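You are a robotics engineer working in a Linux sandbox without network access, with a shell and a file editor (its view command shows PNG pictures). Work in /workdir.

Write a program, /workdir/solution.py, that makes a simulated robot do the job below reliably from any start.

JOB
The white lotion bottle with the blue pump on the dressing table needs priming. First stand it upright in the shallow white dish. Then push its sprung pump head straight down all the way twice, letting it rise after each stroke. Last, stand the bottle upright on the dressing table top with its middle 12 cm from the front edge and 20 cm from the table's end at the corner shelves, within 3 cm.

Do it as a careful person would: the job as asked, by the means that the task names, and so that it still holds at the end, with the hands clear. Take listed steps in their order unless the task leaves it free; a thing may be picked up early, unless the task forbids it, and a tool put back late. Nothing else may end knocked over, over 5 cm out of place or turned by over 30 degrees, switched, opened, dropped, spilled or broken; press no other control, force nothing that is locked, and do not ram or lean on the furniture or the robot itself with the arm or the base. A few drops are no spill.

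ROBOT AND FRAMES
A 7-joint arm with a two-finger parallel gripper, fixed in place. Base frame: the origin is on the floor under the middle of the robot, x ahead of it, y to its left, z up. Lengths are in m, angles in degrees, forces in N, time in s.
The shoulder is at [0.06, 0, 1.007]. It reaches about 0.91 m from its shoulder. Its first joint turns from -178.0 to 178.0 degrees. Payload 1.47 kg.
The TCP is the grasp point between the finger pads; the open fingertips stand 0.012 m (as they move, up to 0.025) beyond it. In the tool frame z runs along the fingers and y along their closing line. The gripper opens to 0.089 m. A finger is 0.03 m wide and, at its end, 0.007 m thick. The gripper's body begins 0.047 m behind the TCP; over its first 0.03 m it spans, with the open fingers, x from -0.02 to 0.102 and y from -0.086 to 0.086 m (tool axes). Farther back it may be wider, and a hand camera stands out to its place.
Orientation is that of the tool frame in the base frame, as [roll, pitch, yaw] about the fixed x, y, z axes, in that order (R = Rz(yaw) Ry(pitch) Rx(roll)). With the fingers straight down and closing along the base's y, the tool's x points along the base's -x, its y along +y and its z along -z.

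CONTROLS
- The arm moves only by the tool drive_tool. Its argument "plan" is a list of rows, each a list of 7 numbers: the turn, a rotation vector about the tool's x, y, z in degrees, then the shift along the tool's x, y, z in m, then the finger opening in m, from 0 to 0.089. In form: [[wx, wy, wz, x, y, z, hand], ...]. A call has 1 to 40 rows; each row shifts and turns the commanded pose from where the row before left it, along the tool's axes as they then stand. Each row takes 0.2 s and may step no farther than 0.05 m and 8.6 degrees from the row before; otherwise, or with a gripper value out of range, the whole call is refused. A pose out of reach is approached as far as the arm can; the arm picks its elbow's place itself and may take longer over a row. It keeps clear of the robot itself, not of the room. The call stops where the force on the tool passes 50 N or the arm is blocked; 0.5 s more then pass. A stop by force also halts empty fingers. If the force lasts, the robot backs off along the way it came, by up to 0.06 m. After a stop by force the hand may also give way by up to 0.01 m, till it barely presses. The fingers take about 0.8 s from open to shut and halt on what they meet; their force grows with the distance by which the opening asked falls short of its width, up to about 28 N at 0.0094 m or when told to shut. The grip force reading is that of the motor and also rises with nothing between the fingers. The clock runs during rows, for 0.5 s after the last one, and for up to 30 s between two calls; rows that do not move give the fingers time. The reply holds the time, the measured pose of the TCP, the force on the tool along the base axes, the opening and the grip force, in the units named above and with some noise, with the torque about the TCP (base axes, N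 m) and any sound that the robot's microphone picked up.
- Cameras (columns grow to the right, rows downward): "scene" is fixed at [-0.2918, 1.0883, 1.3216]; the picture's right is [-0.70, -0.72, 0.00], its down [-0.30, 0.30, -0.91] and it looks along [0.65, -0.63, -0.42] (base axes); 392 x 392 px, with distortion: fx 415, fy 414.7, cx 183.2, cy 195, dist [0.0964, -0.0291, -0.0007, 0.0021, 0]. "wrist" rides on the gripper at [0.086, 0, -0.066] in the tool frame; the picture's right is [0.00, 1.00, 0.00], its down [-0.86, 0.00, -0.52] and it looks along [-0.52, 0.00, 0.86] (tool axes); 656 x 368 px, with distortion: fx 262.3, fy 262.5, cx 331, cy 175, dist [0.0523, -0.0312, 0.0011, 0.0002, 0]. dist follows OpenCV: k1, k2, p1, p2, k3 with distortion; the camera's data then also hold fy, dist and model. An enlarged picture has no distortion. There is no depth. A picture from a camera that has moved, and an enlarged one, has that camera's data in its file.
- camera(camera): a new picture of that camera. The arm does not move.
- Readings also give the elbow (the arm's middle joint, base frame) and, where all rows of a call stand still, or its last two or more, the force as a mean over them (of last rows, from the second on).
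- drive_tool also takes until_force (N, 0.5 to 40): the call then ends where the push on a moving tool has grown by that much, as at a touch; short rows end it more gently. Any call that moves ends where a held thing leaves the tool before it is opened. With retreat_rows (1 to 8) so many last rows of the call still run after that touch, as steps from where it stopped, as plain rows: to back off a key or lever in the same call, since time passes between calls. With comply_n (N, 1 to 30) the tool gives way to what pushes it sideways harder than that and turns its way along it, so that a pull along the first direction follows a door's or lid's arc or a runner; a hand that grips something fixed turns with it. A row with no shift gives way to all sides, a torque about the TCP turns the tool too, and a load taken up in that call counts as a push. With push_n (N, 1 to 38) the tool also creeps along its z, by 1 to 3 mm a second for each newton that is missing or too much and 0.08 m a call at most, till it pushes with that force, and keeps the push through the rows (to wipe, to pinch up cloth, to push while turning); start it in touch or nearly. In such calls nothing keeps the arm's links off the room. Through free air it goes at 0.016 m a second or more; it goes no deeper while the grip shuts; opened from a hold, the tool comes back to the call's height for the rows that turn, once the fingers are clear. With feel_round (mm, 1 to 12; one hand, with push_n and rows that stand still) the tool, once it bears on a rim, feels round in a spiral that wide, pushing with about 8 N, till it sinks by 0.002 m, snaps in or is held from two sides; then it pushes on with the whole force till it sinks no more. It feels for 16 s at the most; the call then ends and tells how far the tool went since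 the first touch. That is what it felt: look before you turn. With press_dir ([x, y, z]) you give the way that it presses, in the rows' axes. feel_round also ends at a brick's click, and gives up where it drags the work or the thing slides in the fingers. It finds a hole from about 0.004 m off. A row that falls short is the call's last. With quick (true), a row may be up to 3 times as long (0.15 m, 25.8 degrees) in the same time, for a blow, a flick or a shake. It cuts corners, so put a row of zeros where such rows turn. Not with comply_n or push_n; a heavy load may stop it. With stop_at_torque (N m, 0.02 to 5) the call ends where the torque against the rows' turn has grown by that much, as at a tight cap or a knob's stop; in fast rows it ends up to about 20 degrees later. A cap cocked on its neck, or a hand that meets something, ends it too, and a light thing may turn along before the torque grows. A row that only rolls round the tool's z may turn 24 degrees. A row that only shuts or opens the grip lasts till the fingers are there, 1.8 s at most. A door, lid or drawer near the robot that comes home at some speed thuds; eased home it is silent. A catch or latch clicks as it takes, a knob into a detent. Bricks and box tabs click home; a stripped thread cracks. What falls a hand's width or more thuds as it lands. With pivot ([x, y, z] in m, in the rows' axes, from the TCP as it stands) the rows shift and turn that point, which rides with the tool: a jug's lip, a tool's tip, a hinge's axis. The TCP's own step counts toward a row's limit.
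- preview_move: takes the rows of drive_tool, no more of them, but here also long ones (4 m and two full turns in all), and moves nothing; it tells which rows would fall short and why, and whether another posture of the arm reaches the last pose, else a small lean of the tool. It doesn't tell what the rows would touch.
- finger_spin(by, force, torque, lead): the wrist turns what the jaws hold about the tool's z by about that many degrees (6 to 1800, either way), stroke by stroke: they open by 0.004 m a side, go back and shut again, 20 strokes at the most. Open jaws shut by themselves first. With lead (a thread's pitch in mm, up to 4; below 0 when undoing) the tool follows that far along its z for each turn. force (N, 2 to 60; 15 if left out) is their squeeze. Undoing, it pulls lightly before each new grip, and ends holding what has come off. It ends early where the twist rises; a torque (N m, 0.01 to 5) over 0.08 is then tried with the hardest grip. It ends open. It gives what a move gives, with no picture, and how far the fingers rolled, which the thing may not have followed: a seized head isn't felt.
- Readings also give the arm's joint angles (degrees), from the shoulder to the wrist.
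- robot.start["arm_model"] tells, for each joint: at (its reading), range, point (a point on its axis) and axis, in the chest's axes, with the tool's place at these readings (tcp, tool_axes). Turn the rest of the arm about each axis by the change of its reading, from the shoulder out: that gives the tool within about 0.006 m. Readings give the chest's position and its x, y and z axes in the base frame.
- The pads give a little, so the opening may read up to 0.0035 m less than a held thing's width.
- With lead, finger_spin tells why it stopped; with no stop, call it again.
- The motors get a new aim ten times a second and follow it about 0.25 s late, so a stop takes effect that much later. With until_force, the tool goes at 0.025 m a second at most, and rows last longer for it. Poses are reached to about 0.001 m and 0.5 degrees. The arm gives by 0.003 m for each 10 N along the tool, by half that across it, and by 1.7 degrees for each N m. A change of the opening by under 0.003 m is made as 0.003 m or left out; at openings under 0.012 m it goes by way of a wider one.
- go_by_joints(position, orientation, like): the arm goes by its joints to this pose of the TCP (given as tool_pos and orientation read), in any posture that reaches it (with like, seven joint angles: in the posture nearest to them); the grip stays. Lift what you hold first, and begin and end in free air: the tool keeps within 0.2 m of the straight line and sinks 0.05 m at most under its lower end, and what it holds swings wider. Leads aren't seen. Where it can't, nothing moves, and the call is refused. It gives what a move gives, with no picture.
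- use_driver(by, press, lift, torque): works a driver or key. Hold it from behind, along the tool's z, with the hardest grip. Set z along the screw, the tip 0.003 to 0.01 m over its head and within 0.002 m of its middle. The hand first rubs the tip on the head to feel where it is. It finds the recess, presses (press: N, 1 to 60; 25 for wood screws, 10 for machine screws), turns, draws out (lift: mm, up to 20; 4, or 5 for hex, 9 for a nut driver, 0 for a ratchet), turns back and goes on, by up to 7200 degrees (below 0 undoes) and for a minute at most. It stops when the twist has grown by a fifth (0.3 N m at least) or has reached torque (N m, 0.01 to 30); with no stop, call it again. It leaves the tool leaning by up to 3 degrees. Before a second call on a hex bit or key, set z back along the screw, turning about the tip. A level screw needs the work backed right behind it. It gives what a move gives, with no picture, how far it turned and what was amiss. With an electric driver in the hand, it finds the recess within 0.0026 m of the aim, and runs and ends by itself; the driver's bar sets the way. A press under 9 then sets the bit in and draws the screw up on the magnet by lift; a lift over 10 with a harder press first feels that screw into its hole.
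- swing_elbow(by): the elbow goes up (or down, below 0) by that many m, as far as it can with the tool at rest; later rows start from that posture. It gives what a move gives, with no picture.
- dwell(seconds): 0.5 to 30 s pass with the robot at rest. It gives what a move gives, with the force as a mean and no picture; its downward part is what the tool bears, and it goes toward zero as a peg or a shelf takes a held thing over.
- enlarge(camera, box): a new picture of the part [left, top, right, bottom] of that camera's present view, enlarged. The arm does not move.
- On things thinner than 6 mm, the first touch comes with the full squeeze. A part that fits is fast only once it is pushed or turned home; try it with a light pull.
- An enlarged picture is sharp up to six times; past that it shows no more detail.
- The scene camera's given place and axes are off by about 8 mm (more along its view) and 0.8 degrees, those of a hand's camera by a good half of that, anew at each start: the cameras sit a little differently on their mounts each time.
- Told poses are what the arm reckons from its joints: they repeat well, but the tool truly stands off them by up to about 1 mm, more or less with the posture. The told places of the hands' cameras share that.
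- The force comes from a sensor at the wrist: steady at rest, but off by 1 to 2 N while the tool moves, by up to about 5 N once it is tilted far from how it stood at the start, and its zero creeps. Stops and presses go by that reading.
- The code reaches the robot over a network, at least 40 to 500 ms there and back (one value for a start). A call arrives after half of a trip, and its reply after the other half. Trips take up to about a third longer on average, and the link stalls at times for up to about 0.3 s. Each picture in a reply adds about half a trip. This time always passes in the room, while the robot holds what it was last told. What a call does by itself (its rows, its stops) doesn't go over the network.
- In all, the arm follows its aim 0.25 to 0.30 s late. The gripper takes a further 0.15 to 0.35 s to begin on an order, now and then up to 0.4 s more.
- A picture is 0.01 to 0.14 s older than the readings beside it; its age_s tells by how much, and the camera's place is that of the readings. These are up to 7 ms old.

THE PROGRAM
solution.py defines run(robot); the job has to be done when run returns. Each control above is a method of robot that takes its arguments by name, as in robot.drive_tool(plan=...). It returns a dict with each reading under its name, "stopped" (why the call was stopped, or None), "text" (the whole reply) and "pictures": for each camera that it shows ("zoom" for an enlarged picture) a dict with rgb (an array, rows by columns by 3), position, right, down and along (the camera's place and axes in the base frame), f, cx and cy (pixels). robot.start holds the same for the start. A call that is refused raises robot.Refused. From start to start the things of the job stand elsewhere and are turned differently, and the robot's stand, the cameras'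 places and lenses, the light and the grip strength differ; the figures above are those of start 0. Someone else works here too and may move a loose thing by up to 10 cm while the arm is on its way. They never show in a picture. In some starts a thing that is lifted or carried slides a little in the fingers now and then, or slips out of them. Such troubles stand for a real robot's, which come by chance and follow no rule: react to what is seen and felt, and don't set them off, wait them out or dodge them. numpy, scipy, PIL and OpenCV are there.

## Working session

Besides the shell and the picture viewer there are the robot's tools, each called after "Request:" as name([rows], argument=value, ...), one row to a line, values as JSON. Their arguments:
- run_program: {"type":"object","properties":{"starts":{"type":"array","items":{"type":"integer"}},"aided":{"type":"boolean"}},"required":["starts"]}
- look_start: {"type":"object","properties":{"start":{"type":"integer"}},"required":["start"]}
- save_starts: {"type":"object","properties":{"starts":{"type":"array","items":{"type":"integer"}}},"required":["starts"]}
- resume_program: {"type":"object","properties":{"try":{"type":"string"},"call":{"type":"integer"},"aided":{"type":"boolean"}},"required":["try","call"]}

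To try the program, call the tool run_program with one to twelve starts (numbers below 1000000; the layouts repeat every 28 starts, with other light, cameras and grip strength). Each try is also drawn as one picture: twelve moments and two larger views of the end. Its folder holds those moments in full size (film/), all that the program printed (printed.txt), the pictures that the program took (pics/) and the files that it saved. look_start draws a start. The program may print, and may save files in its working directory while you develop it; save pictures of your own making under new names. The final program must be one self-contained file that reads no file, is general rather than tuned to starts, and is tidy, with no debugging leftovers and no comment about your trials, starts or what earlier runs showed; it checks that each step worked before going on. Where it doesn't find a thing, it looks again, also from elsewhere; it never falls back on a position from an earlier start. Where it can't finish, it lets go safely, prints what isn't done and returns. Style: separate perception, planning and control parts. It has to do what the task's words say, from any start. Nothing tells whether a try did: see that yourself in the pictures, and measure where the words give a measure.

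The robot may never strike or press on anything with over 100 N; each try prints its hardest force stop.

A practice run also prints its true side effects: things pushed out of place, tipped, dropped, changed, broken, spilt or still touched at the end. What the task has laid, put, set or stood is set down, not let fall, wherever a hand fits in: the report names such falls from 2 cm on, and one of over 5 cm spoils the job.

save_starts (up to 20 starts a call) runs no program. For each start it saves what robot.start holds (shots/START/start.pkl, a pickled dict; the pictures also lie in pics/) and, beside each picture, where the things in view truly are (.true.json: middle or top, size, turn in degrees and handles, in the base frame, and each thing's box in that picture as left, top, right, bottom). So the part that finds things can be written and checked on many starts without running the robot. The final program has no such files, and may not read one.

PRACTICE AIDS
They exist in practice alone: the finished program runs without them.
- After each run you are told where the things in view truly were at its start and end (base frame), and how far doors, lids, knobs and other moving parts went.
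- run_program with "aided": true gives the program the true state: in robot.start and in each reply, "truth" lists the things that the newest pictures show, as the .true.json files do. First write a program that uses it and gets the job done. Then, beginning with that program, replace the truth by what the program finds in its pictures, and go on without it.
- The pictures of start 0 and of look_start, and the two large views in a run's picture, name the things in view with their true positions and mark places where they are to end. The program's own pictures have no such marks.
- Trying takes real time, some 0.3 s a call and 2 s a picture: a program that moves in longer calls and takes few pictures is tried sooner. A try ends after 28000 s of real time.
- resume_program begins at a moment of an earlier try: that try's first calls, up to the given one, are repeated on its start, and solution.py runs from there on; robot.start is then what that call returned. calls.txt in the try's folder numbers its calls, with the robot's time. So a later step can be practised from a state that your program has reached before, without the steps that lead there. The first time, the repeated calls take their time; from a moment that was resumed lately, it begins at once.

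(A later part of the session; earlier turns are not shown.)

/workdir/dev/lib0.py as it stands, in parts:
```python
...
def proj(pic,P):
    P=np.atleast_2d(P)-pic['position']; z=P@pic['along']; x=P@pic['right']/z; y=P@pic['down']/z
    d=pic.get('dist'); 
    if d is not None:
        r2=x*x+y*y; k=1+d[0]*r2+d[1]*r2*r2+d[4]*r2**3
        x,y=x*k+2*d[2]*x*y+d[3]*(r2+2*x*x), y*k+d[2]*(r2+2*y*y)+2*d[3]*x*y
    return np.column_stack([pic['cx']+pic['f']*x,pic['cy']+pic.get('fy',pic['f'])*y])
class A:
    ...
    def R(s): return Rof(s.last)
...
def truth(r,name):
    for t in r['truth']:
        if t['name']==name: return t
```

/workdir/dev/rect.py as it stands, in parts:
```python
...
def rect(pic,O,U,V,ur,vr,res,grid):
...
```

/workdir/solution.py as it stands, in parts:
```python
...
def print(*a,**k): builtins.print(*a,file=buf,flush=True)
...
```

Request:
run_program(starts=[1,2,3,4,5,6,7,8,9,10], aided=true)

```text
start 1: the program ran to its end; ended at 81 s after 64 calls; force stops 0; side effects: none; picture: runs/009_start1/film.png
truly, at the start (base frame, m): body lotion pump bottle middle [0.737, 0.347, 0.823], turned 109.0 degrees; trinket dish middle [0.635, 0.629, 0.747], turned 125.0 degrees; body lotion pump bottle pump middle [0.741, 0.338, 0.933], slid to -0.0 (shut 0.0, open 0.013); dressing table top top [0.594, 0.538, 0.735], turned -45.0 degrees
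truly, at the end (base frame, m): body lotion pump bottle middle [0.367, 0.652, 0.823], turned 147.0 degrees; trinket dish middle [0.635, 0.629, 0.747], turned 124.0 degrees; body lotion pump bottle pump middle [0.375, 0.647, 0.933], slid to -0.0 (shut 0.0, open 0.013); dressing table top top [0.594, 0.538, 0.735], turned -45.0 degrees; makeup brush middle [0.418, 0.713, 0.751], turned -20.0 degrees
truly, parts that move: body lotion pump bottle pump slides from 0 (shut) to 13 (open) mm: -0 at the start, -0 to 3.8 on the way, -0 at the end; top drawer slides from 0 (shut) to 410 (open) mm: 0 at the start, 0 to 0 on the way, 0 at the end; brush drawer slides from 0 (shut) to 410 (open) mm: 0 at the start, 0 to 0 on the way, 0 at the end
stroke f1 8.1 d1 0.0047 fe 32.8 depth 0.0169 pitch -79.7 stopped in row 17: the force on the tool chan
stroke f1 8.3 d1 0.0047 fe 33.4 depth 0.0167 pitch -79.5 stopped in row 17: the force on the tool chan

start 2: the program ran to its end; ended at 95 s after 66 calls; force stops 0; side effects: trinket dish was pushed out of place; picture: runs/009_start2/film.png
truly, at the start (base frame, m): body lotion pump bottle middle [0.7, 0.357, 0.823], turned 43.0 degrees; trinket dish middle [0.65, 0.626, 0.747], turned -12.0 degrees; body lotion pump bottle pump middle [0.693, 0.35, 0.933], slid to -0.0 (shut 0.0, open 0.013); dressing table top top [0.629, 0.502, 0.735], turned -45.0 degrees
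truly, at the end (base frame, m): body lotion pump bottle middle [0.404, 0.618, 0.823], turned 70.0 degrees; trinket dish middle [0.605, 0.772, 0.747], turned -1.0 degrees; body lotion pump bottle pump middle [0.4, 0.609, 0.933], slid to -0.0 (shut 0.0, open 0.013); dressing table top top [0.629, 0.502, 0.735], turned -45.0 degrees; makeup brush middle [0.407, 0.724, 0.751], turned -20.0 degrees
truly, parts that move: body lotion pump bottle pump slides from 0 (shut) to 13 (open) mm: -0 at the start, -0 to 1.4 on the way, -0 at the end; top drawer slides from 0 (shut) to 410 (open) mm: 0 at the start, 0 to 0 on the way, 0 at the end; brush drawer slides from 0 (shut) to 410 (open) mm: 0 at the start, 0 to 0 on the way, 0 at the end
dish moved [0.65  0.626 0.747] [0.626 0.713 0.747]
stroke f1 3.9 d1 0.0098 fe 12.2 depth 0.0146 pitch -74.8 stopped in row 7: the force on the tool chang
stroke f1 4.0 d1 0.0099 fe 12.3 depth 0.0144 pitch -76.9 stopped in row 7: the force on the tool chang

start 3: the program ran to its end; ended at 85 s after 64 calls; force stops 0; side effects: none; picture: runs/009_start3/film.png
truly, at the start (base frame, m): body lotion pump bottle middle [0.689, 0.366, 0.823], turned 137.0 degrees; trinket dish middle [0.637, 0.47, 0.747], turned 50.0 degrees; body lotion pump bottle pump middle [0.696, 0.36, 0.933], slid to -0.0 (shut 0.0, open 0.013); dressing table top top [0.594, 0.537, 0.735], turned -45.0 degrees
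truly, at the end (base frame, m): body lotion pump bottle middle [0.368, 0.65, 0.823], turned 169.0 degrees; trinket dish middle [0.637, 0.47, 0.747], turned 50.0 degrees; body lotion pump bottle pump middle [0.377, 0.648, 0.933], slid to -0.0 (shut 0.0, open 0.013); dressing table top top [0.594, 0.537, 0.735], turned -45.0 degrees; makeup brush middle [0.488, 0.643, 0.751], turned -20.0 degrees
truly, parts that move: body lotion pump bottle pump slides from 0 (shut) to 13 (open) mm: -0 at the start, -0 to 4.5 on the way, -0 at the end
stroke f1 8.2 d1 0.0058 fe 27.9 depth 0.0169 pitch -78.6 stopped in row 13: the force on the tool chan
stroke f1 8.2 d1 0.0056 fe 28.7 depth 0.0169 pitch -78.6 stopped in row 13: the force on the tool chan

start 4: the program ran to its end; ended at 87 s after 64 calls; force stops 0; side effects: none; picture: runs/009_start4/film.png
truly, at the start (base frame, m): body lotion pump bottle middle [0.662, 0.458, 0.823], turned -131.0 degrees; trinket dish middle [0.443, 0.578, 0.747], turned 136.0 degrees; body lotion pump bottle pump middle [0.668, 0.466, 0.933], slid to -0.0 (shut 0.0, open 0.013); dressing table top top [0.594, 0.538, 0.735], turned -45.0 degrees
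truly, at the end (base frame, m): body lotion pump bottle middle [0.374, 0.645, 0.823], turned -107.0 degrees; trinket dish middle [0.442, 0.578, 0.747], turned 136.0 degrees; body lotion pump bottle pump middle [0.377, 0.655, 0.933], slid to -0.0 (shut 0.0, open 0.013); dressing table top top [0.594, 0.538, 0.735], turned -45.0 degrees; makeup brush middle [0.369, 0.762, 0.751], turned -20.0 degrees
truly, parts that move: body lotion pump bottle pump slides from 0 (shut) to 13 (open) mm: -0 at the start, -0 to 5 on the way, -0 at the end; top drawer slides from 0 (shut) to 410 (open) mm: 0 at the start, 0 to 0 on the way, 0 at the end; brush drawer slides from 0 (shut) to 410 (open) mm: 0 at the start, 0 to 0 on the way, 0 at the end
stroke f1 9.5 d1 0.0051 fe 34.9 depth 0.0158 pitch -78.8 stopped in row 13: the force on the tool chan
stroke f1 9.8 d1 0.0053 fe 34.7 depth 0.0149 pitch -79.2 stopped in row 13: the force on the tool chan

start 5: the program ran to its end; ended at 75 s after 64 calls; force stops 0; side effects: none; picture: runs/009_start5/film.png
truly, at the start (base frame, m): body lotion pump bottle middle [0.68, 0.393, 0.823], turned -153.0 degrees; trinket dish middle [0.619, 0.635, 0.747], turned 83.0 degrees; body lotion pump bottle pump middle [0.689, 0.398, 0.933], slid to -0.0 (shut 0.0, open 0.013); dressing table top top [0.559, 0.573, 0.735], turned -45.0 degrees
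truly, at the end (base frame, m): body lotion pump bottle middle [0.333, 0.685, 0.823], turned -117.0 degrees; trinket dish middle [0.619, 0.635, 0.747], turned 83.0 degrees; body lotion pump bottle pump middle [0.338, 0.694, 0.933], slid to -0.0 (shut 0.0, open 0.013); dressing table top top [0.559, 0.573, 0.735], turned -45.0 degrees; makeup brush middle [0.385, 0.747, 0.751], turned -20.0 degrees
truly, parts that move: body lotion pump bottle pump slides from 0 (shut) to 13 (open) mm: -0 at the start, -0 to 4.5 on the way, -0 at the end; top drawer slides from 0 (shut) to 410 (open) mm: 0 at the start, 0 to 0 on the way, 0 at the end; brush drawer slides from 0 (shut) to 410 (open) mm: 0 at the start, 0 to 0 on the way, 0 at the end
stroke f1 7.8 d1 0.0047 fe 31.8 depth 0.0156 pitch -79.2 stopped in row 16: the force on the tool chan
stroke f1 7.6 d1 0.0046 fe 31.7 depth 0.0161 pitch -79.4 stopped in row 16: the force on the tool chan

start 6: the program ran to its end; ended at 94 s after 64 calls; force stops 0; side effects: none; picture: runs/009_start6/film.png
truly, at the start (base frame, m): body lotion pump bottle middle [0.761, 0.352, 0.823], turned -59.0 degrees; trinket dish middle [0.701, 0.495, 0.747], turned 26.0 degrees; body lotion pump bottle pump middle [0.756, 0.361, 0.933], slid to -0.0 (shut 0.0, open 0.013); dressing table top top [0.594, 0.537, 0.735], turned -45.0 degrees
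truly, at the end (base frame, m): body lotion pump bottle middle [0.367, 0.651, 0.823], turned -20.0 degrees; trinket dish middle [0.701, 0.495, 0.747], turned 26.0 degrees; body lotion pump bottle pump middle [0.358, 0.654, 0.933], slid to -0.0 (shut 0.0, open 0.013); dressing table top top [0.594, 0.537, 0.735], turned -45.0 degrees; makeup brush middle [0.506, 0.626, 0.751], turned -20.0 degrees
truly, parts that move: body lotion pump bottle pump slides from 0 (shut) to 13 (open) mm: -0 at the start, -0 to 5.9 on the way, -0 at the end; mirror light switch turns from -10 (shut) to 10 (open) degrees: -10 at the start, -10 to -10 on the way, -10 at the end
stroke f1 7.3 d1 0.0063 fe 24.0 depth 0.0158 pitch -78.1 stopped in row 12: the force on the tool chan
stroke f1 7.2 d1 0.0062 fe 24.0 depth 0.0160 pitch -78.1 stopped in row 12: the force on the tool chan

start 7: the program ran to its end; ended at 91 s after 66 calls; force stops 0; side effects: trinket dish was pushed out of place; body lotion is still touched; picture: runs/009_start7/film.png
truly, at the start (base frame, m): body lotion pump bottle middle [0.615, 0.508, 0.823], turned 14.0 degrees; trinket dish middle [0.473, 0.592, 0.747], turned 165.0 degrees; body lotion pump bottle pump middle [0.605, 0.506, 0.933], slid to -0.0 (shut 0.0, open 0.013); dressing table top top [0.558, 0.573, 0.735], turned -45.0 degrees
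truly, at the end (base frame, m): body lotion pump bottle middle [0.268, 0.544, 0.962], turned 40.0 degrees; trinket dish middle [0.295, 0.591, 0.747], turned 130.0 degrees; body lotion pump bottle pump middle [0.253, 0.509, 1.065], slid to -0.0 (shut 0.0, open 0.013); dressing table top top [0.558, 0.573, 0.735], turned -45.0 degrees; makeup brush middle [0.364, 0.767, 0.751], turned -20.0 degrees
truly, parts that move: body lotion pump bottle pump slides from 0 (shut) to 13 (open) mm: -0 at the start, -0 to 2.7 on the way, -0 at the end; top drawer slides from 0 (shut) to 410 (open) mm: 0 at the start, 0 to 0 on the way, 0 at the end; brush drawer slides from 0 (shut) to 410 (open) mm: 0 at the start, 0 to 0 on the way, 0 at the end
dish moved [0.467 0.595 0.747] [0.388 0.637 0.747]
stroke f1 4.2 d1 0.0110 fe 12.0 depth 0.0160 pitch -75.1 stopped in row 7: the force on the tool chang
stroke f1 5.3 d1 0.0112 fe 13.3 depth 0.0162 pitch -75.0 stopped in row 7: the force on the tool chang

start 8: the program ran to its end; ended at 77 s after 64 calls; force stops 0; side effects: none; picture: runs/009_start8/film.png
truly, at the start (base frame, m): body lotion pump bottle middle [0.62, 0.453, 0.823], turned 13.0 degrees; trinket dish middle [0.449, 0.489, 0.747], turned 110.0 degrees; body lotion pump bottle pump middle [0.611, 0.451, 0.933], slid to -0.0 (shut 0.0, open 0.013); dressing table top top [0.594, 0.537, 0.735], turned -45.0 degrees
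truly, at the end (base frame, m): body lotion pump bottle middle [0.368, 0.649, 0.823], turned 38.0 degrees; trinket dish middle [0.449, 0.489, 0.747], turned 110.0 degrees; body lotion pump bottle pump middle [0.36, 0.643, 0.933], slid to -0.0 (shut 0.0, open 0.013); dressing table top top [0.594, 0.537, 0.735], turned -45.0 degrees; makeup brush middle [0.523, 0.609, 0.751], turned -20.0 degrees
truly, parts that move: body lotion pump bottle pump slides from 0 (shut) to 13 (open) mm: -0 at the start, -0 to 6.8 on the way, -0 at the end; top drawer slides from 0 (shut) to 410 (open) mm: 0 at the start, 0 to 0 on the way, 0 at the end; brush drawer slides from 0 (shut) to 410 (open) mm: 0 at the start, 0 to 0 on the way, 0 at the end
stroke f1 9.7 d1 0.0077 fe 25.6 depth 0.0156 pitch -77.8 stopped in row 9: the force on the tool chang
stroke f1 9.0 d1 0.0068 fe 26.5 depth 0.0151 pitch -77.9 stopped in row 10: the force on the tool chan

start 9: the program ran to its end; ended at 80 s after 64 calls; force stops 0; side effects: none; picture: runs/009_start9/film.png
truly, at the start (base frame, m): body lotion pump bottle middle [0.821, -0.278, 0.823], turned 98.0 degrees; trinket dish middle [0.867, -0.134, 0.747], turned 18.0 degrees; body lotion pump bottle pump middle [0.822, -0.288, 0.933], slid to -0.0 (shut 0.0, open 0.013); dressing table top top [0.85, -0.04, 0.735], turned -90.0 degrees
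truly, at the end (base frame, m): body lotion pump bottle middle [0.772, 0.201, 0.823], turned 132.0 degrees; trinket dish middle [0.867, -0.134, 0.747], turned 19.0 degrees; body lotion pump bottle pump middle [0.779, 0.193, 0.933], slid to -0.0 (shut 0.0, open 0.013); dressing table top top [0.85, -0.04, 0.735], turned -90.0 degrees; makeup brush middle [0.85, 0.048, 0.751], turned -65.0 degrees
truly, parts that move: body lotion pump bottle pump slides from 0 (shut) to 13 (open) mm: -0 at the start, -0 to 4.2 on the way, -0 at the end; mirror light switch turns from -10 (shut) to 10 (open) degrees: -10 at the start, -10 to -10 on the way, -10 at the end; top drawer slides from 0 (shut) to 410 (open) mm: 0 at the start, 0 to 0 on the way, 0 at the end; brush drawer slides from 0 (shut) to 410 (open) mm: 0 at the start, 0 to 0 on the way, 0 at the end
stroke f1 8.8 d1 0.0049 fe 33.9 depth 0.0159 pitch -79.4 stopped in row 16: the force on the tool chan
stroke f1 8.7 d1 0.0048 fe 34.1 depth 0.0163 pitch -79.5 stopped in row 16: the force on the tool chan

start 10: the program ran to its end; ended at 91 s after 64 calls; force stops 0; side effects: none; picture: runs/009_start10/film.png
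truly, at the start (base frame, m): body lotion pump bottle middle [0.656, 0.443, 0.823], turned -165.0 degrees; trinket dish middle [0.609, 0.607, 0.747], turned -9.0 degrees; body lotion pump bottle pump middle [0.666, 0.445, 0.933], slid to -0.0 (shut 0.0, open 0.013); dressing table top top [0.629, 0.502, 0.735], turned -45.0 degrees
truly, at the end (base frame, m): body lotion pump bottle middle [0.403, 0.615, 0.823], turned -140.0 degrees; trinket dish middle [0.609, 0.607, 0.747], turned -9.0 degrees; body lotion pump bottle pump middle [0.411, 0.622, 0.933], slid to -0.0 (shut 0.0, open 0.013); dressing table top top [0.629, 0.502, 0.735], turned -45.0 degrees; makeup brush middle [0.44, 0.691, 0.751], turned -20.0 degrees
truly, parts that move: body lotion pump bottle pump slides from 0 (shut) to 13 (open) mm: -0 at the start, -0 to 5.9 on the way, -0 at the end; top drawer slides from 0 (shut) to 410 (open) mm: 0 at the start, 0 to 0 on the way, 0 at the end; brush drawer slides from 0 (shut) to 410 (open) mm: 0 at the start, 0 to 0 on the way, 0 at the end
stroke f1 7.1 d1 0.0066 fe 22.7 depth 0.0153 pitch -78.0 stopped in row 11: the force on the tool chan
stroke f1 7.1 d1 0.0066 fe 22.7 depth 0.0157 pitch -78.1 stopped in row 11: the force on the tool chan
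```

```bash
cd /workdir; cat > dev/inhand.py <<'E'
import sys; sys.path.insert(0,'dev')
from lib0 import *
import glob
for d in sys.argv[1:]:
    L=pickle.load(open(d+'/log.pkl','rb')); out=[]; last=None
    for r in L:
        if 'tool_pos' in r: last=r
        if r.get('tag') in ('held','lifted','half','over','down'):
            b=truth(r,'body lotion pump bottle'); p,R=r['pose']; di=truth(r,'trinket dish')
            e=R[:,2].copy();e[2]=0;e/=np.linalg.norm(e)
            if b:
                c=np.array(b['centre'])-p
                out.append('%s(%.0f,%.0f,%.0f t%d w%.1f g%.0f F%.1f)'%(r['tag'][0],c@e*1e3,c@R[:,1]*1e3,c[2]*1e3,b['tilt'],last['grip_width']*1e3,last['grip_force'],last['contact_force'][2]))
    print(d[-8:],' '.join(out))
E
python3 dev/inhand.py runs/009_start*; for s in 2 7; do sed -E "s/\('t dish', /D/; s/\('bottle', /B/; s/\('e pump', /P/; s/, None\)//g; s/\['mean force.*//; s/ M \[[^]]*\]//; s/ q \[[^]]*\]//" runs/009_start$s/log.txt | sed -n '16,30p' | cut -c1-230; done
```

```text
9_start1 h(4,-1,-11 t0 w70.8 g28 F1.5) l(4,-1,-12 t0 w70.8 g28 F-3.2) h(3,-0,-12 t0 w70.8 g28 F-3.4) o(4,-1,-11 t0 w70.8 g28 F-3.8) o(4,-1,-11 t0 w70.8 g28 F-3.8) d(4,-0,-11 t0 w70.8 g28 F-1.7) h(4,-0,-12 t0 w70.8 g28 F2.1) l(5,-0,-12 t0 w70.8 g28 F-3.8) o(4,0,-12 t0 w70.8 g28 F-4.1) d(5,-1,-12 t0 w70.8 g28 F-1.8)
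_start10 h(4,1,-11 t0 w71.3 g28 F1.7) l(5,-0,-11 t0 w71.3 g28 F-4.2) h(5,0,-11 t0 w71.3 g28 F-4.0) o(4,0,-12 t0 w71.3 g28 F-3.9) o(4,0,-12 t0 w71.3 g28 F-3.9) d(5,-0,-11 t0 w71.3 g28 F-1.7) h(4,0,-12 t0 w71.6 g28 F0.5) l(5,-0,-12 t0 w71.6 g28 F-3.9) o(5,-0,-12 t0 w71.6 g28 F-3.9) d(5,-0,-11 t0 w71.6 g28 F-2.0)
9_start2 h(4,0,-11 t0 w71.2 g28 F-3.0) l(6,-1,-45 t0 w70.8 g26 F-7.6) h(6,-0,-45 t0 w70.8 g26 F-7.3) o(5,0,-45 t1 w70.8 g26 F-7.2) o(5,0,-45 t1 w70.8 g26 F-7.2) o(4,1,-46 t2 w70.8 g26 F-7.1) d(4,-0,-45 t2 w70.8 g26 F-4.8) h(8,0,-20 t0 w70.8 g28 F-2.7) l(8,0,-20 t0 w70.8 g28 F-6.9) o(8,-0,-26 t3 w70.8 g28 F-6.4) d(8,0,-25 t2 w70.8 g28 F-4.3)
9_start3 h(4,0,-11 t0 w71.6 g27 F-3.9) l(4,0,-12 t0 w71.6 g27 F-9.0) h(4,-0,-12 t0 w71.6 g28 F-9.0) o(4,0,-11 t0 w71.6 g27 F-9.0) o(4,0,-11 t0 w71.6 g27 F-9.0) d(4,0,-11 t0 w71.6 g28 F-7.3) h(4,0,-12 t0 w71.6 g28 F-4.8) l(4,0,-11 t0 w71.6 g28 F-8.8) o(4,0,-14 t0 w71.2 g27 F-8.2) d(4,0,-13 t0 w71.2 g28 F-6.0)
9_start4 h(4,1,-11 t0 w70.9 g28 F0.3) l(4,1,-12 t0 w70.9 g28 F-4.0) h(4,-0,-12 t0 w70.9 g28 F-3.8) o(4,0,-11 t0 w70.9 g27 F-3.7) o(4,0,-11 t0 w70.9 g27 F-3.7) d(4,-0,-11 t0 w70.9 g28 F-2.1) h(3,0,-12 t0 w70.9 g28 F0.8) l(4,1,-11 t0 w70.9 g28 F-3.8) o(4,2,-36 t4 w71.6 g28 F-3.6) d(4,2,-36 t4 w71.6 g28 F-1.9)
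9_start5 h(4,0,-11 t0 w71.3 g23 F0.1) l(4,0,-12 t0 w71.3 g24 F-4.3) h(5,0,-12 t0 w71.3 g24 F-4.2) o(4,0,-12 t0 w71.3 g23 F-4.4) o(4,0,-12 t0 w71.3 g23 F-4.4) d(4,0,-11 t0 w71.3 g24 F-2.2) h(4,0,-13 t0 w71.3 g24 F-0.1) l(4,1,-12 t0 w71.3 g24 F-4.5) o(4,1,-13 t0 w71.3 g24 F-4.3) d(4,0,-12 t0 w71.3 g24 F-2.6)
9_start6 h(4,-0,-11 t0 w71.3 g27 F-0.9) l(4,-0,-11 t0 w71.3 g28 F-5.5) h(4,-1,-12 t0 w71.3 g28 F-5.5) o(4,0,-12 t0 w71.3 g28 F-5.5) o(4,0,-12 t0 w71.3 g28 F-5.5) d(4,-0,-11 t0 w71.3 g28 F-3.2) h(4,-0,-12 t0 w71.3 g28 F-1.1) l(4,-0,-11 t0 w71.3 g28 F-5.4) o(4,0,-12 t0 w71.3 g28 F-5.0) d(3,-1,-11 t0 w71.3 g27 F-3.4)
9_start7 h(4,0,-12 t0 w70.8 g28 F1.4) l(7,1,-40 t0 w70.8 g28 F-3.3) h(6,0,-41 t0 w70.8 g28 F-3.4) o(7,1,-40 t1 w70.8 g27 F-3.5) o(7,1,-40 t1 w70.8 g27 F-3.5) o(7,0,-41 t1 w70.8 g28 F-3.5) d(7,0,-40 t0 w70.8 g28 F-1.5) h(5,1,-19 t0 w70.8 g28 F2.1) l(5,1,-21 t0 w70.8 g28 F-3.2) o(5,1,-20 t0 w70.8 g28 F-3.3) d(5,1,-21 t0 w70.8 g28 F-0.6)
9_start8 h(4,0,-12 t0 w70.8 g20 F2.8) l(4,-0,-12 t0 w70.8 g21 F-2.3) h(4,0,-13 t0 w70.8 g21 F-2.6) o(4,0,-13 t0 w70.8 g21 F-2.5) o(4,0,-13 t0 w70.8 g21 F-2.5) d(4,-0,-12 t0 w70.8 g21 F-1.3) h(4,-1,-11 t0 w70.8 g21 F1.8) l(5,-0,-12 t0 w70.8 g21 F-2.6) o(4,0,-12 t0 w70.8 g20 F-3.0) d(4,-0,-11 t0 w70.8 g21 F-1.2)
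9_start9 h(4,0,-11 t0 w70.8 g28 F-1.0) l(4,1,-12 t0 w70.8 g27 F-5.9) h(4,0,-12 t0 w70.8 g28 F-5.6) o(4,1,-12 t0 w70.8 g28 F-5.8) o(4,1,-12 t0 w70.8 g28 F-5.8) d(4,0,-11 t0 w70.8 g27 F-3.4) h(5,1,-12 t0 w70.8 g27 F-1.2) l(5,1,-12 t0 w70.8 g28 F-5.5) o(5,1,-26 t1 w70.8 g28 F-5.4) d(5,1,-25 t1 w70.8 g27 F-3.3)
16 go[0.6965 0.3551 0.835 ] t 22.3 [0.696, 0.3551, 0.8354] [-179.6, -74.9, 29.0] F [5.6, 4.0, -3.0] w 0.0712 27.5 None 
17 cam wrist [B[0.7, 0.357, 0.824], 0, D[0.65, 0.626, 0.747], 0, P[0.692, 0.351, 0.933], None, -0.0)]
18 go[0.6965 0.3551 0.873 ] t 25.1 [0.6963, 0.3547, 0.8726] [179.7, -74.9, 29.5] F [6.1, 3.5, -7.6] w 0.0708 26.3 None 
19 cam wrist [B[0.701, 0.358, 0.828], 0, D[0.65, 0.626, 0.747], 0, P[0.693, 0.351, 0.938], None, -0.0)]
20 go[0.6719 0.489  0.873 ] t 28.6 [0.671, 0.4889, 0.8724] [179.3, -74.8, 39.2] F [5.8, 3.7, -7.3] w 0.0708 25.7 None 
21 cam wrist [B[0.676, 0.493, 0.827], 0, D[0.65, 0.626, 0.747], 0, P[0.669, 0.485, 0.937], None, -0.0)]
22 go[0.6473 0.6231 0.873 ] t 32.0 [0.6462, 0.6231, 0.873] [179.9, -74.9, 46.8] F [5.5, 3.8, -7.2] w 0.0708 26.2 None 
23 cam wrist [B[0.65, 0.627, 0.828], 1, D[0.626, 0.713, 0.747], 0, P[0.646, 0.621, 0.938], None, -0.0)]
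24 cam wrist [B[0.65, 0.627, 0.828], 1, D[0.626, 0.713, 0.747], 0, P[0.646, 0.621, 0.938], None, -0.0)]
25 go[0.6235 0.7099 0.873 ] t 34.8 [0.6278, 0.6855, 0.8736] [179.5, -75.0, 50.7] F [5.0, 4.1, -7.1] w 0.0708 26.3 None ['out of reach, approached as far as the arm can: row 4 (row 4: the arm is stretched; short by 0.008 m and 0.0 
26 cam wrist [B[0.631, 0.688, 0.828], 2, D[0.605, 0.772, 0.747], 0, P[0.628, 0.684, 0.938], None, -0.0)]
27 go[0.6235 0.7099 0.833 ] t 37.2 [0.6283, 0.6834, 0.8692] [179.7, -75.5, 50.5] F [5.8, 4.1, -4.8] w 0.0708 26.0 stopped in row 5: the force on the tool changed by as much as was asked; the commanded pose now lies on the row's li
28 cam wrist [B[0.631, 0.687, 0.824], 2, D[0.605, 0.772, 0.747], 0, P[0.628, 0.682, 0.934], None, -0.0)]
29 go[0.6283 0.6834 0.8692] t 39.2 [0.6283, 0.6835, 0.8695] [179.7, -75.4, 50.6] F [5.4, 4.3, -2.9] w 0.0888 0.1 None 
30 cam wrist [B[0.63, 0.685, 0.823], 0, D[0.605, 0.772, 0.747], 0, P[0.625, 0.676, 0.933], None, -0.0)]
16 go[0.612  0.5053 0.835 ] t 23.1 [0.6117, 0.5054, 0.8355] [-179.8, -74.9, 42.1] F [0.1, -0.3, 1.4] w 0.0708 27.9 None 
17 cam wrist [B[0.615, 0.508, 0.824], 0, D[0.473, 0.592, 0.747], 0, P[0.605, 0.506, 0.933], None, -0.0)]
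18 go[0.612  0.5053 0.873 ] t 25.9 [0.6117, 0.5049, 0.8728] [-179.8, -74.9, 42.1] F [0.7, 0.2, -3.3] w 0.0708 27.5 None 
19 cam wrist [B[0.617, 0.509, 0.833], 0, D[0.473, 0.592, 0.747], 0, P[0.608, 0.506, 0.943], None, -0.0)]
20 go[0.5414 0.547  0.873 ] t 28.8 [0.5408, 0.5472, 0.8727] [-179.9, -74.9, 48.6] F [0.6, -0.2, -3.4] w 0.0708 27.8 None 
21 cam wrist [B[0.545, 0.552, 0.832], 0, D[0.467, 0.595, 0.747], 0, P[0.537, 0.548, 0.942], None, -0.0)]
22 go[0.4647 0.5917 0.873 ] t 31.7 [0.4648, 0.5918, 0.8724] [-179.6, -75.2, 55.3] F [0.5, -0.3, -3.5] w 0.0708 27.4 None 
23 cam wrist [B[0.469, 0.597, 0.832], 1, D[0.388, 0.637, 0.747], 0, P[0.46, 0.591, 0.942], None, -0.0)]
24 cam wrist [B[0.469, 0.597, 0.832], 1, D[0.388, 0.637, 0.747], 0, P[0.46, 0.591, 0.942], None, -0.0)]
25 go[0.3862 0.6334 0.873 ] t 35.1 [0.3859, 0.6331, 0.8726] [179.9, -75.1, 62.9] F [0.5, -0.5, -3.5] w 0.0708 28.0 None 
26 cam wrist [B[0.389, 0.639, 0.832], 1, D[0.307, 0.676, 0.747], 0, P[0.381, 0.632, 0.942], None, -0.0)]
27 go[0.3862 0.6334 0.833 ] t 37.5 [0.3865, 0.633, 0.864] [179.9, -75.0, 62.9] F [0.3, 0.0, -1.5] w 0.0708 28.0 stopped in row 6: the force on the tool changed by as much as was asked; the commanded pose now lies on the row's line
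28 cam wrist [B[0.39, 0.639, 0.824], 0, D[0.307, 0.676, 0.747], 0, P[0.382, 0.632, 0.933], None, -0.0)]
29 go[0.3865 0.633  0.864 ] t 39.6 [0.3861, 0.6335, 0.8645] [180.0, -75.0, 62.9] F [0.4, -0.3, 0.9] w 0.0888 0.1 None 
30 cam wrist [B[0.39, 0.639, 0.823], 0, D[0.307, 0.676, 0.747], 0, P[0.382, 0.633, 0.933], None, -0.0)]
```

```bash
cd /workdir; cat > dev/data.py <<'E'
import sys; sys.path.insert(0,'dev')
from lib0 import *
import glob
def views(pat,tags=None):
    out=[]
    for d in sorted(glob.glob(pat)):
        L=pickle.load(open(d+'/log.pkl','rb'))
        T=truth(L[0],'dressing table top')
        for i,r in enumerate(L):
            if 'tag' in r and 'wrist' in r['pictures'] and (tags is None or r['tag'] in tags):
                out.append(dict(run=d.split('/')[-1],i=i,tag=r['tag'],pic=r['pictures']['wrist'],p=r['pose'][0],R=r['pose'][1],w=r['w'],T=T,
                  B=truth(r,'body lotion pump bottle'),D=truth(r,'trinket dish'),P=truth(r,'body lotion pump bottle pump'),truth=r['truth']))
    return out
E
python3 - <<'E'
import sys; sys.path.insert(0,'dev')
from data import *
V=views('runs/009_*',['dish'])
ims=[]
for v in V[:4]:
    im=v['pic']['rgb'][200:368,110:270,::-1]; im=cv2.resize((255*(im/255.)**0.5).astype(np.uint8),None,fx=3,fy=3,interpolation=cv2.INTER_CUBIC)
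    for x in (-0.015,0.015):
      for y in (-0.04435,-0.05135):
        for z in (0.012,-0.025):
            q=(proj(v['pic'],v['p']+v['R']@[x,y,z])[0]-[110,200]+0.5)*3
            cv2.circle(im,tuple(np.int32(q)),2,(0,0,255),-1)
    ims.append(im)
    pic=v['pic'];print(v['R'].T@(pic['position']-v['p']),v['R'].T@pic['along'],pic['f'],pic['cx'],pic['cy'],pic['dist'])
cv2.imwrite('dev/m.png',np.hstack(ims))
V=views('runs/009_*',['first','survey','goal'])
ims=[cv2.resize(v['pic']['rgb'][:,:,::-1],None,fx=0.6,fy=0.6,interpolation=cv2.INTER_AREA) for v in V]
cv2.imwrite('dev/m2.png',np.vstack([np.hstack([ims[3*(k+5*j)+i] for k in range(5)]) for j in range(2) for i in range(3)]))
E
```

```text
[ 0.0863819  -0.00058572 -0.06602601] [-0.51730476  0.00111542  0.85586982] 262.3 331.0 175.0 [ 0.0523 -0.0312  0.0011  0.0002  0.    ]
[ 8.62216924e-02 -8.83375634e-05 -6.63438162e-02] [-5.18078912e-01  4.55710865e-04  8.55281055e-01] 262.3 331.0 175.0 [ 0.0523 -0.0312  0.0011  0.0002  0.    ]
[ 0.0858841   0.00078225 -0.06635812] [-0.51682923  0.00097003  0.85618124] 262.3 331.0 175.0 [ 0.0523 -0.0312  0.0011  0.0002  0.    ]
[ 8.59925630e-02  9.49794346e-05 -6.66009016e-02] [-0.51709585  0.00090384  0.85591046] 262.3 331.0 175.0 [ 0.0523 -0.0312  0.0011  0.0002  0.    ]
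```

View /workdir/dev/m.png

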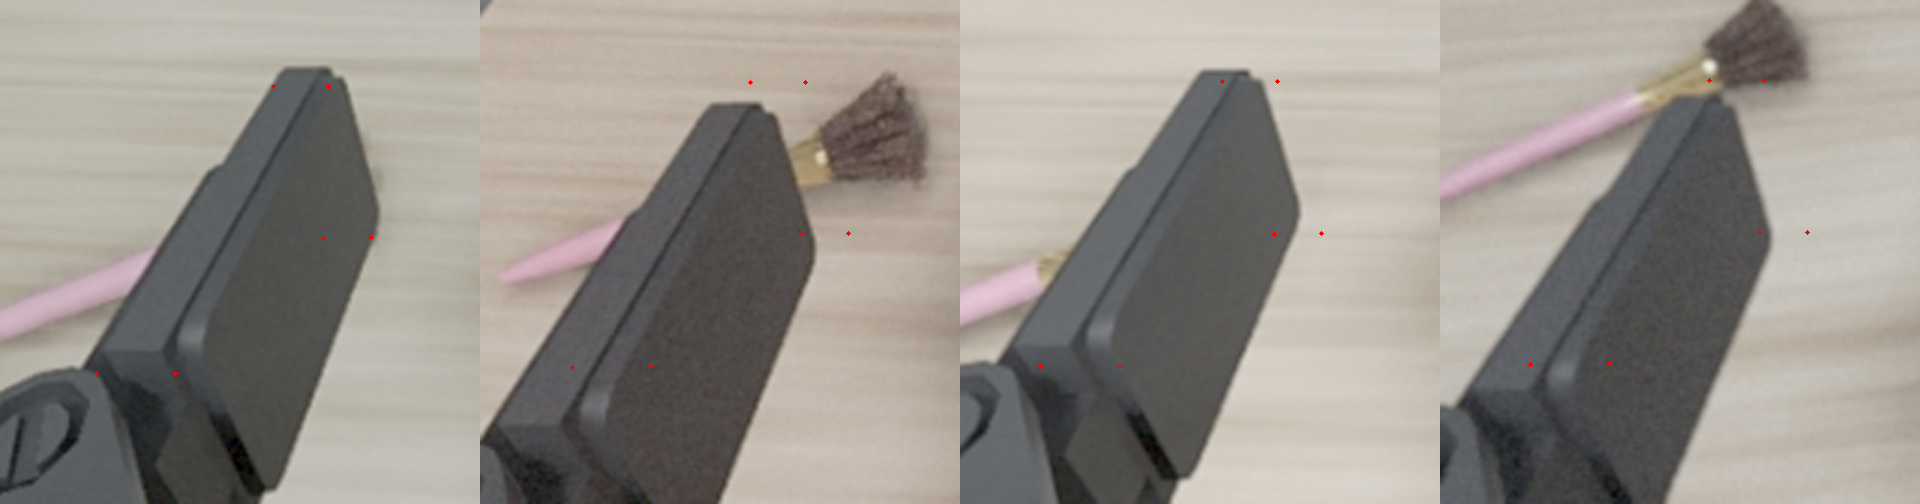

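View /workdir/dev/m2.png

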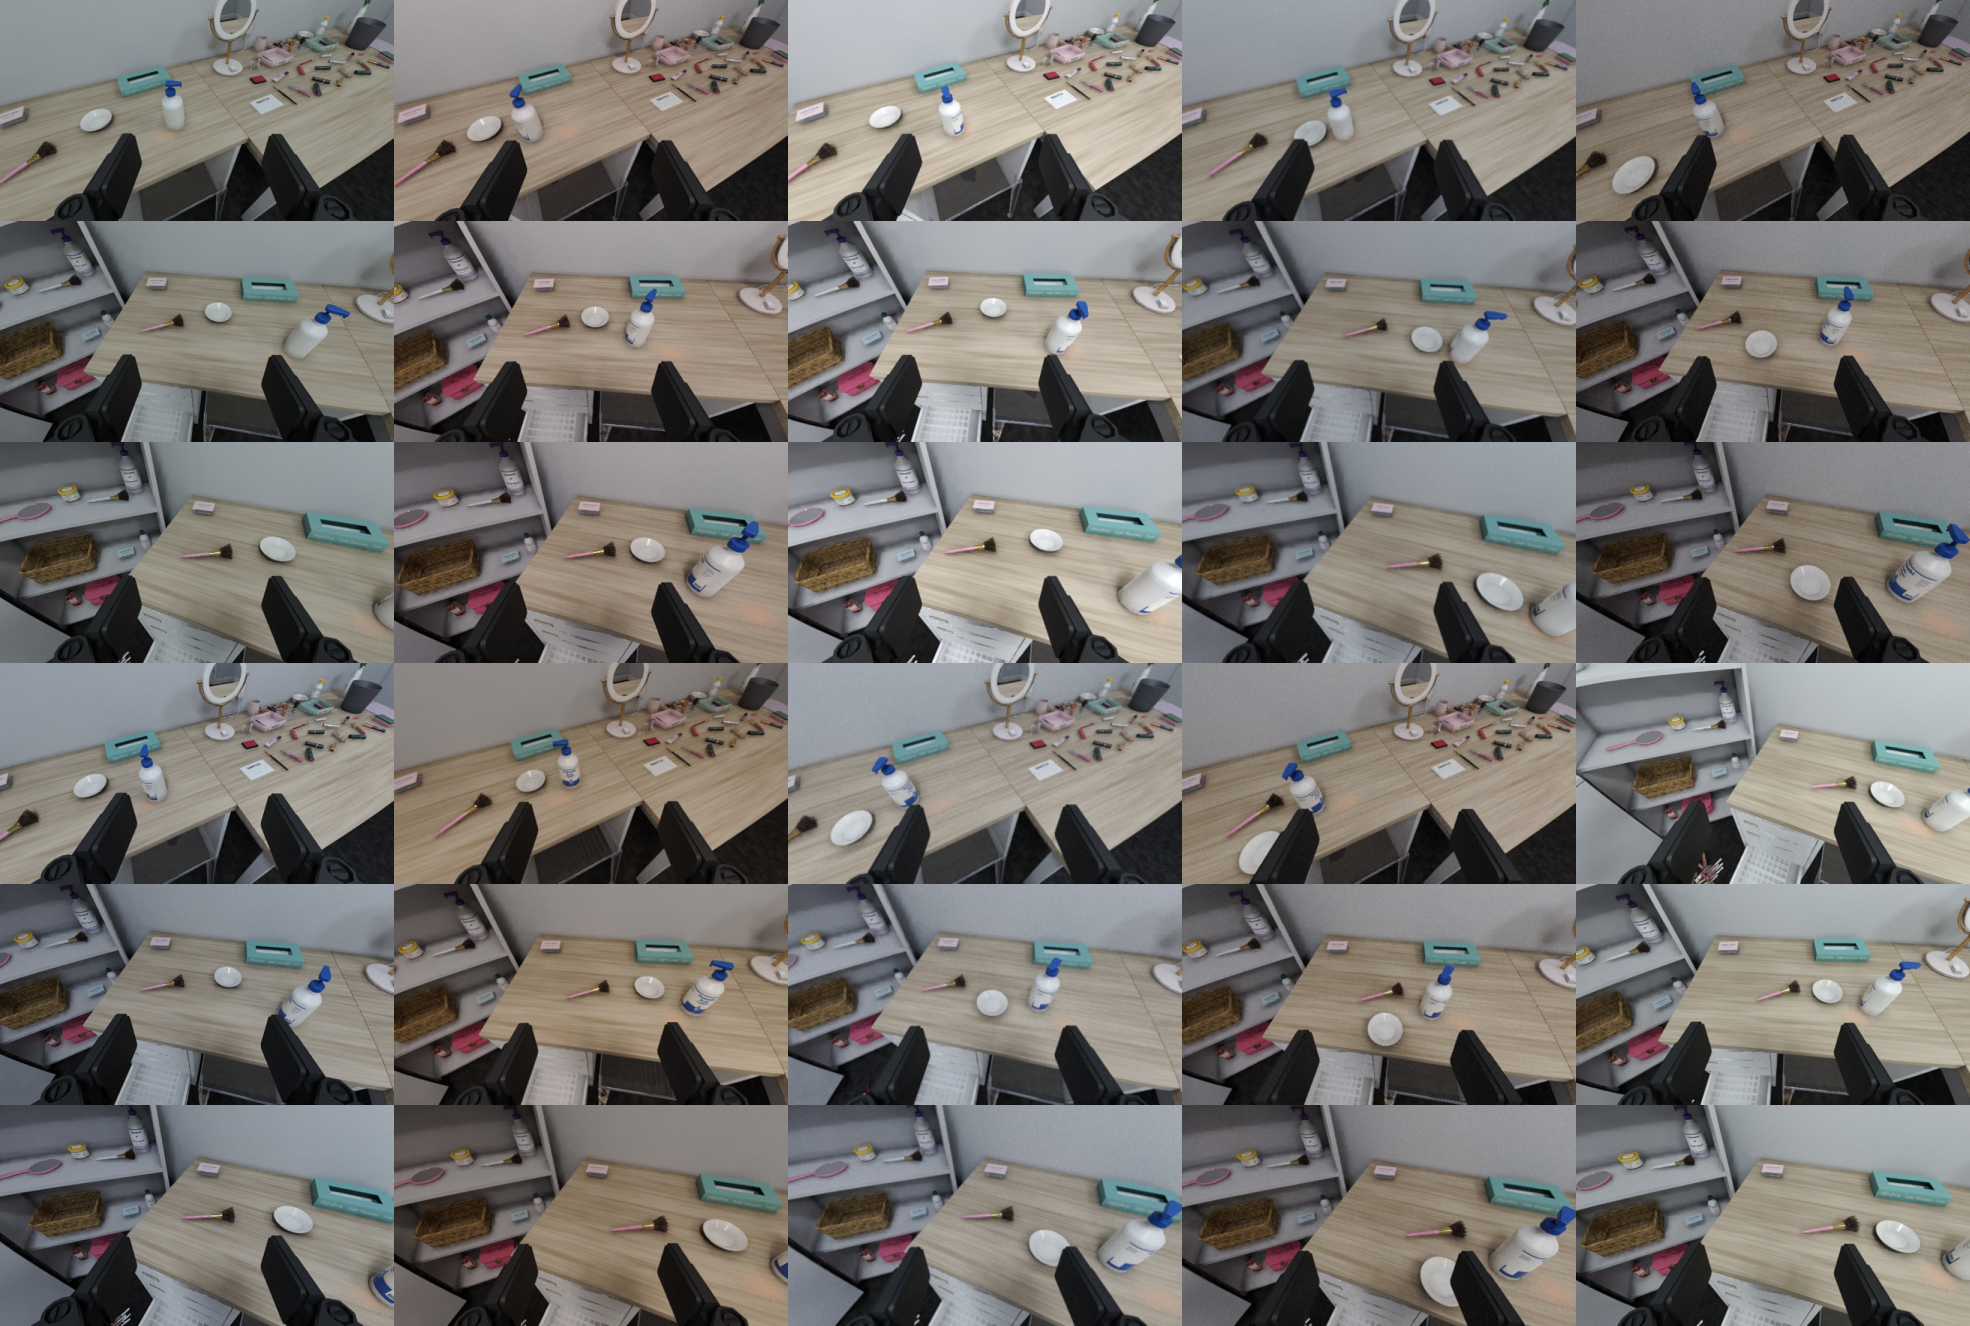

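```bash
cd /workdir; python3 - <<'E'
import sys; sys.path.insert(0,'dev')
from data import *
from rect import rect
L=pickle.load(open('runs/004_start12/log.pkl','rb'))
# scene camera of that try is offset; align on the known top of the pump
z=L[2]['pictures']['zoom'];B=np.array([0.771,0.341,0.735]);d=B-z['position'];d[2]=0;d/=np.linalg.norm(d)
print(z['position'])
V=views('runs/009_*',['near','bottle'])
ims=[]
for v in [x for x in V if x['tag']=='near'][0:20:4]:
    B=np.array([*v['B']['centre'][:2],v['B']['foot_top_z'][0]]);d=B-v['pic']['position'];d[2]=0;d/=np.linalg.norm(d)
    ims.append(rect(v['pic'],B,np.array([d[1],-d[0],0]),np.array([0,0,1.]),(-0.055,0.055),(-0.04,0.21),0.0003,0.01))
cv2.imwrite('dev/m.png',np.hstack(ims))
def feat(c):
    c=np.log(np.array(c,float)+8);return np.round([c.mean(),c[0]-c[2],c[1]-(c[0]+c[2])/2],2)
for v in views('runs/009_*',['survey']):
    im=cv2.blur(v['pic']['rgb'],(3,3)); at=lambda P:im[tuple(np.int32(proj(v['pic'],np.array(P))[0][::-1]+.5))]
    B=np.array(v['B']['centre']);D=np.array(v['D']['centre']);T=np.array(v['T']['top'])
    wood=np.median([at(T+[a,b,0]) for a in np.linspace(-.15,.15,9) for b in np.linspace(-.15,.15,9)],0)
    print(v['run'],'wood',feat(wood),'dish',feat(at(D)),'body',feat(at(B+[0,0,0.04])),'collar',feat(at(B+[0,0,0.075])),'wall',feat(im[10,330]),'finger',feat(im[300,190]))
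E
```

```text
[ 0.2874 -0.5238  1.2054]
009_start1 wood [4.94 0.12 0.04] dish [ 5.21 -0.04  0.02] body [ 5.28 -0.06  0.02] collar [ 4.28 -1.29 -0.01] wall [ 5.03 -0.07  0.01] finger [3.31 0.   0.04]
009_start10 wood [5.02 0.2  0.01] dish [ 5.25  0.05 -0.01] body [ 5.36  0.02 -0.01] collar [ 4.31 -1.32 -0.05] wall [ 5.13  0.01 -0.02] finger [ 3.38  0.1  -0.02]
009_start2 wood [5.18 0.13 0.02] dish [ 5.42 -0.01  0.01] body [ 5.51 -0.03 -0.  ] collar [ 3.95 -1.35 -0.06] wall [ 5.25 -0.05 -0.  ] finger [3.66 0.   0.  ]
009_start3 wood [4.95 0.13 0.01] dish [ 5.19 -0.03  0.01] body [ 5.03 -0.12 -0.02] collar [ 4.   -1.51 -0.04] wall [ 5.06 -0.07 -0.  ] finger [3.37 0.   0.  ]
009_start4 wood [4.91 0.19 0.02] dish [ 5.19  0.01 -0.  ] body [ 5.33 -0.01 -0.  ] collar [ 4.3  -1.26 -0.04] wall [ 5.   -0.02 -0.01] finger [ 3.22 -0.08  0.  ]
009_start5 wood [4.95 0.09 0.02] dish [ 5.23 -0.06  0.01] body [ 5.37 -0.08  0.  ] collar [ 4.07 -1.62  0.01] wall [ 5.02 -0.1  -0.01] finger [ 3.27 -0.04 -0.02]
009_start6 wood [4.96 0.3  0.02] dish [ 5.25  0.08 -0.  ] body [ 5.35  0.05 -0.  ] collar [ 4.07 -1.3  -0.04] wall [ 5.    0.05 -0.01] finger [ 3.72  0.07 -0.01]
009_start7 wood [5.04 0.09 0.01] dish [ 5.33 -0.04  0.  ] body [ 5.34 -0.07 -0.  ] collar [ 4.15 -1.4  -0.06] wall [ 5.14 -0.08  0.  ] finger [ 3.78 -0.18  0.  ]
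009_start8 wood [4.95 0.18 0.  ] dish [ 5.27  0.01 -0.01] body [ 5.11  0.01 -0.01] collar [ 4.1  -1.3  -0.05] wall [ 5.04 -0.01 -0.02] finger [ 3.44  0.03 -0.02]
009_start9 wood [5.1  0.15 0.03] dish [ 5.38 -0.01  0.02] body [ 5.44 -0.03  0.01] collar [ 4.51 -1.28 -0.  ] wall [ 5.22 -0.04  0.01] finger [ 3.56  0.03 -0.01]
```

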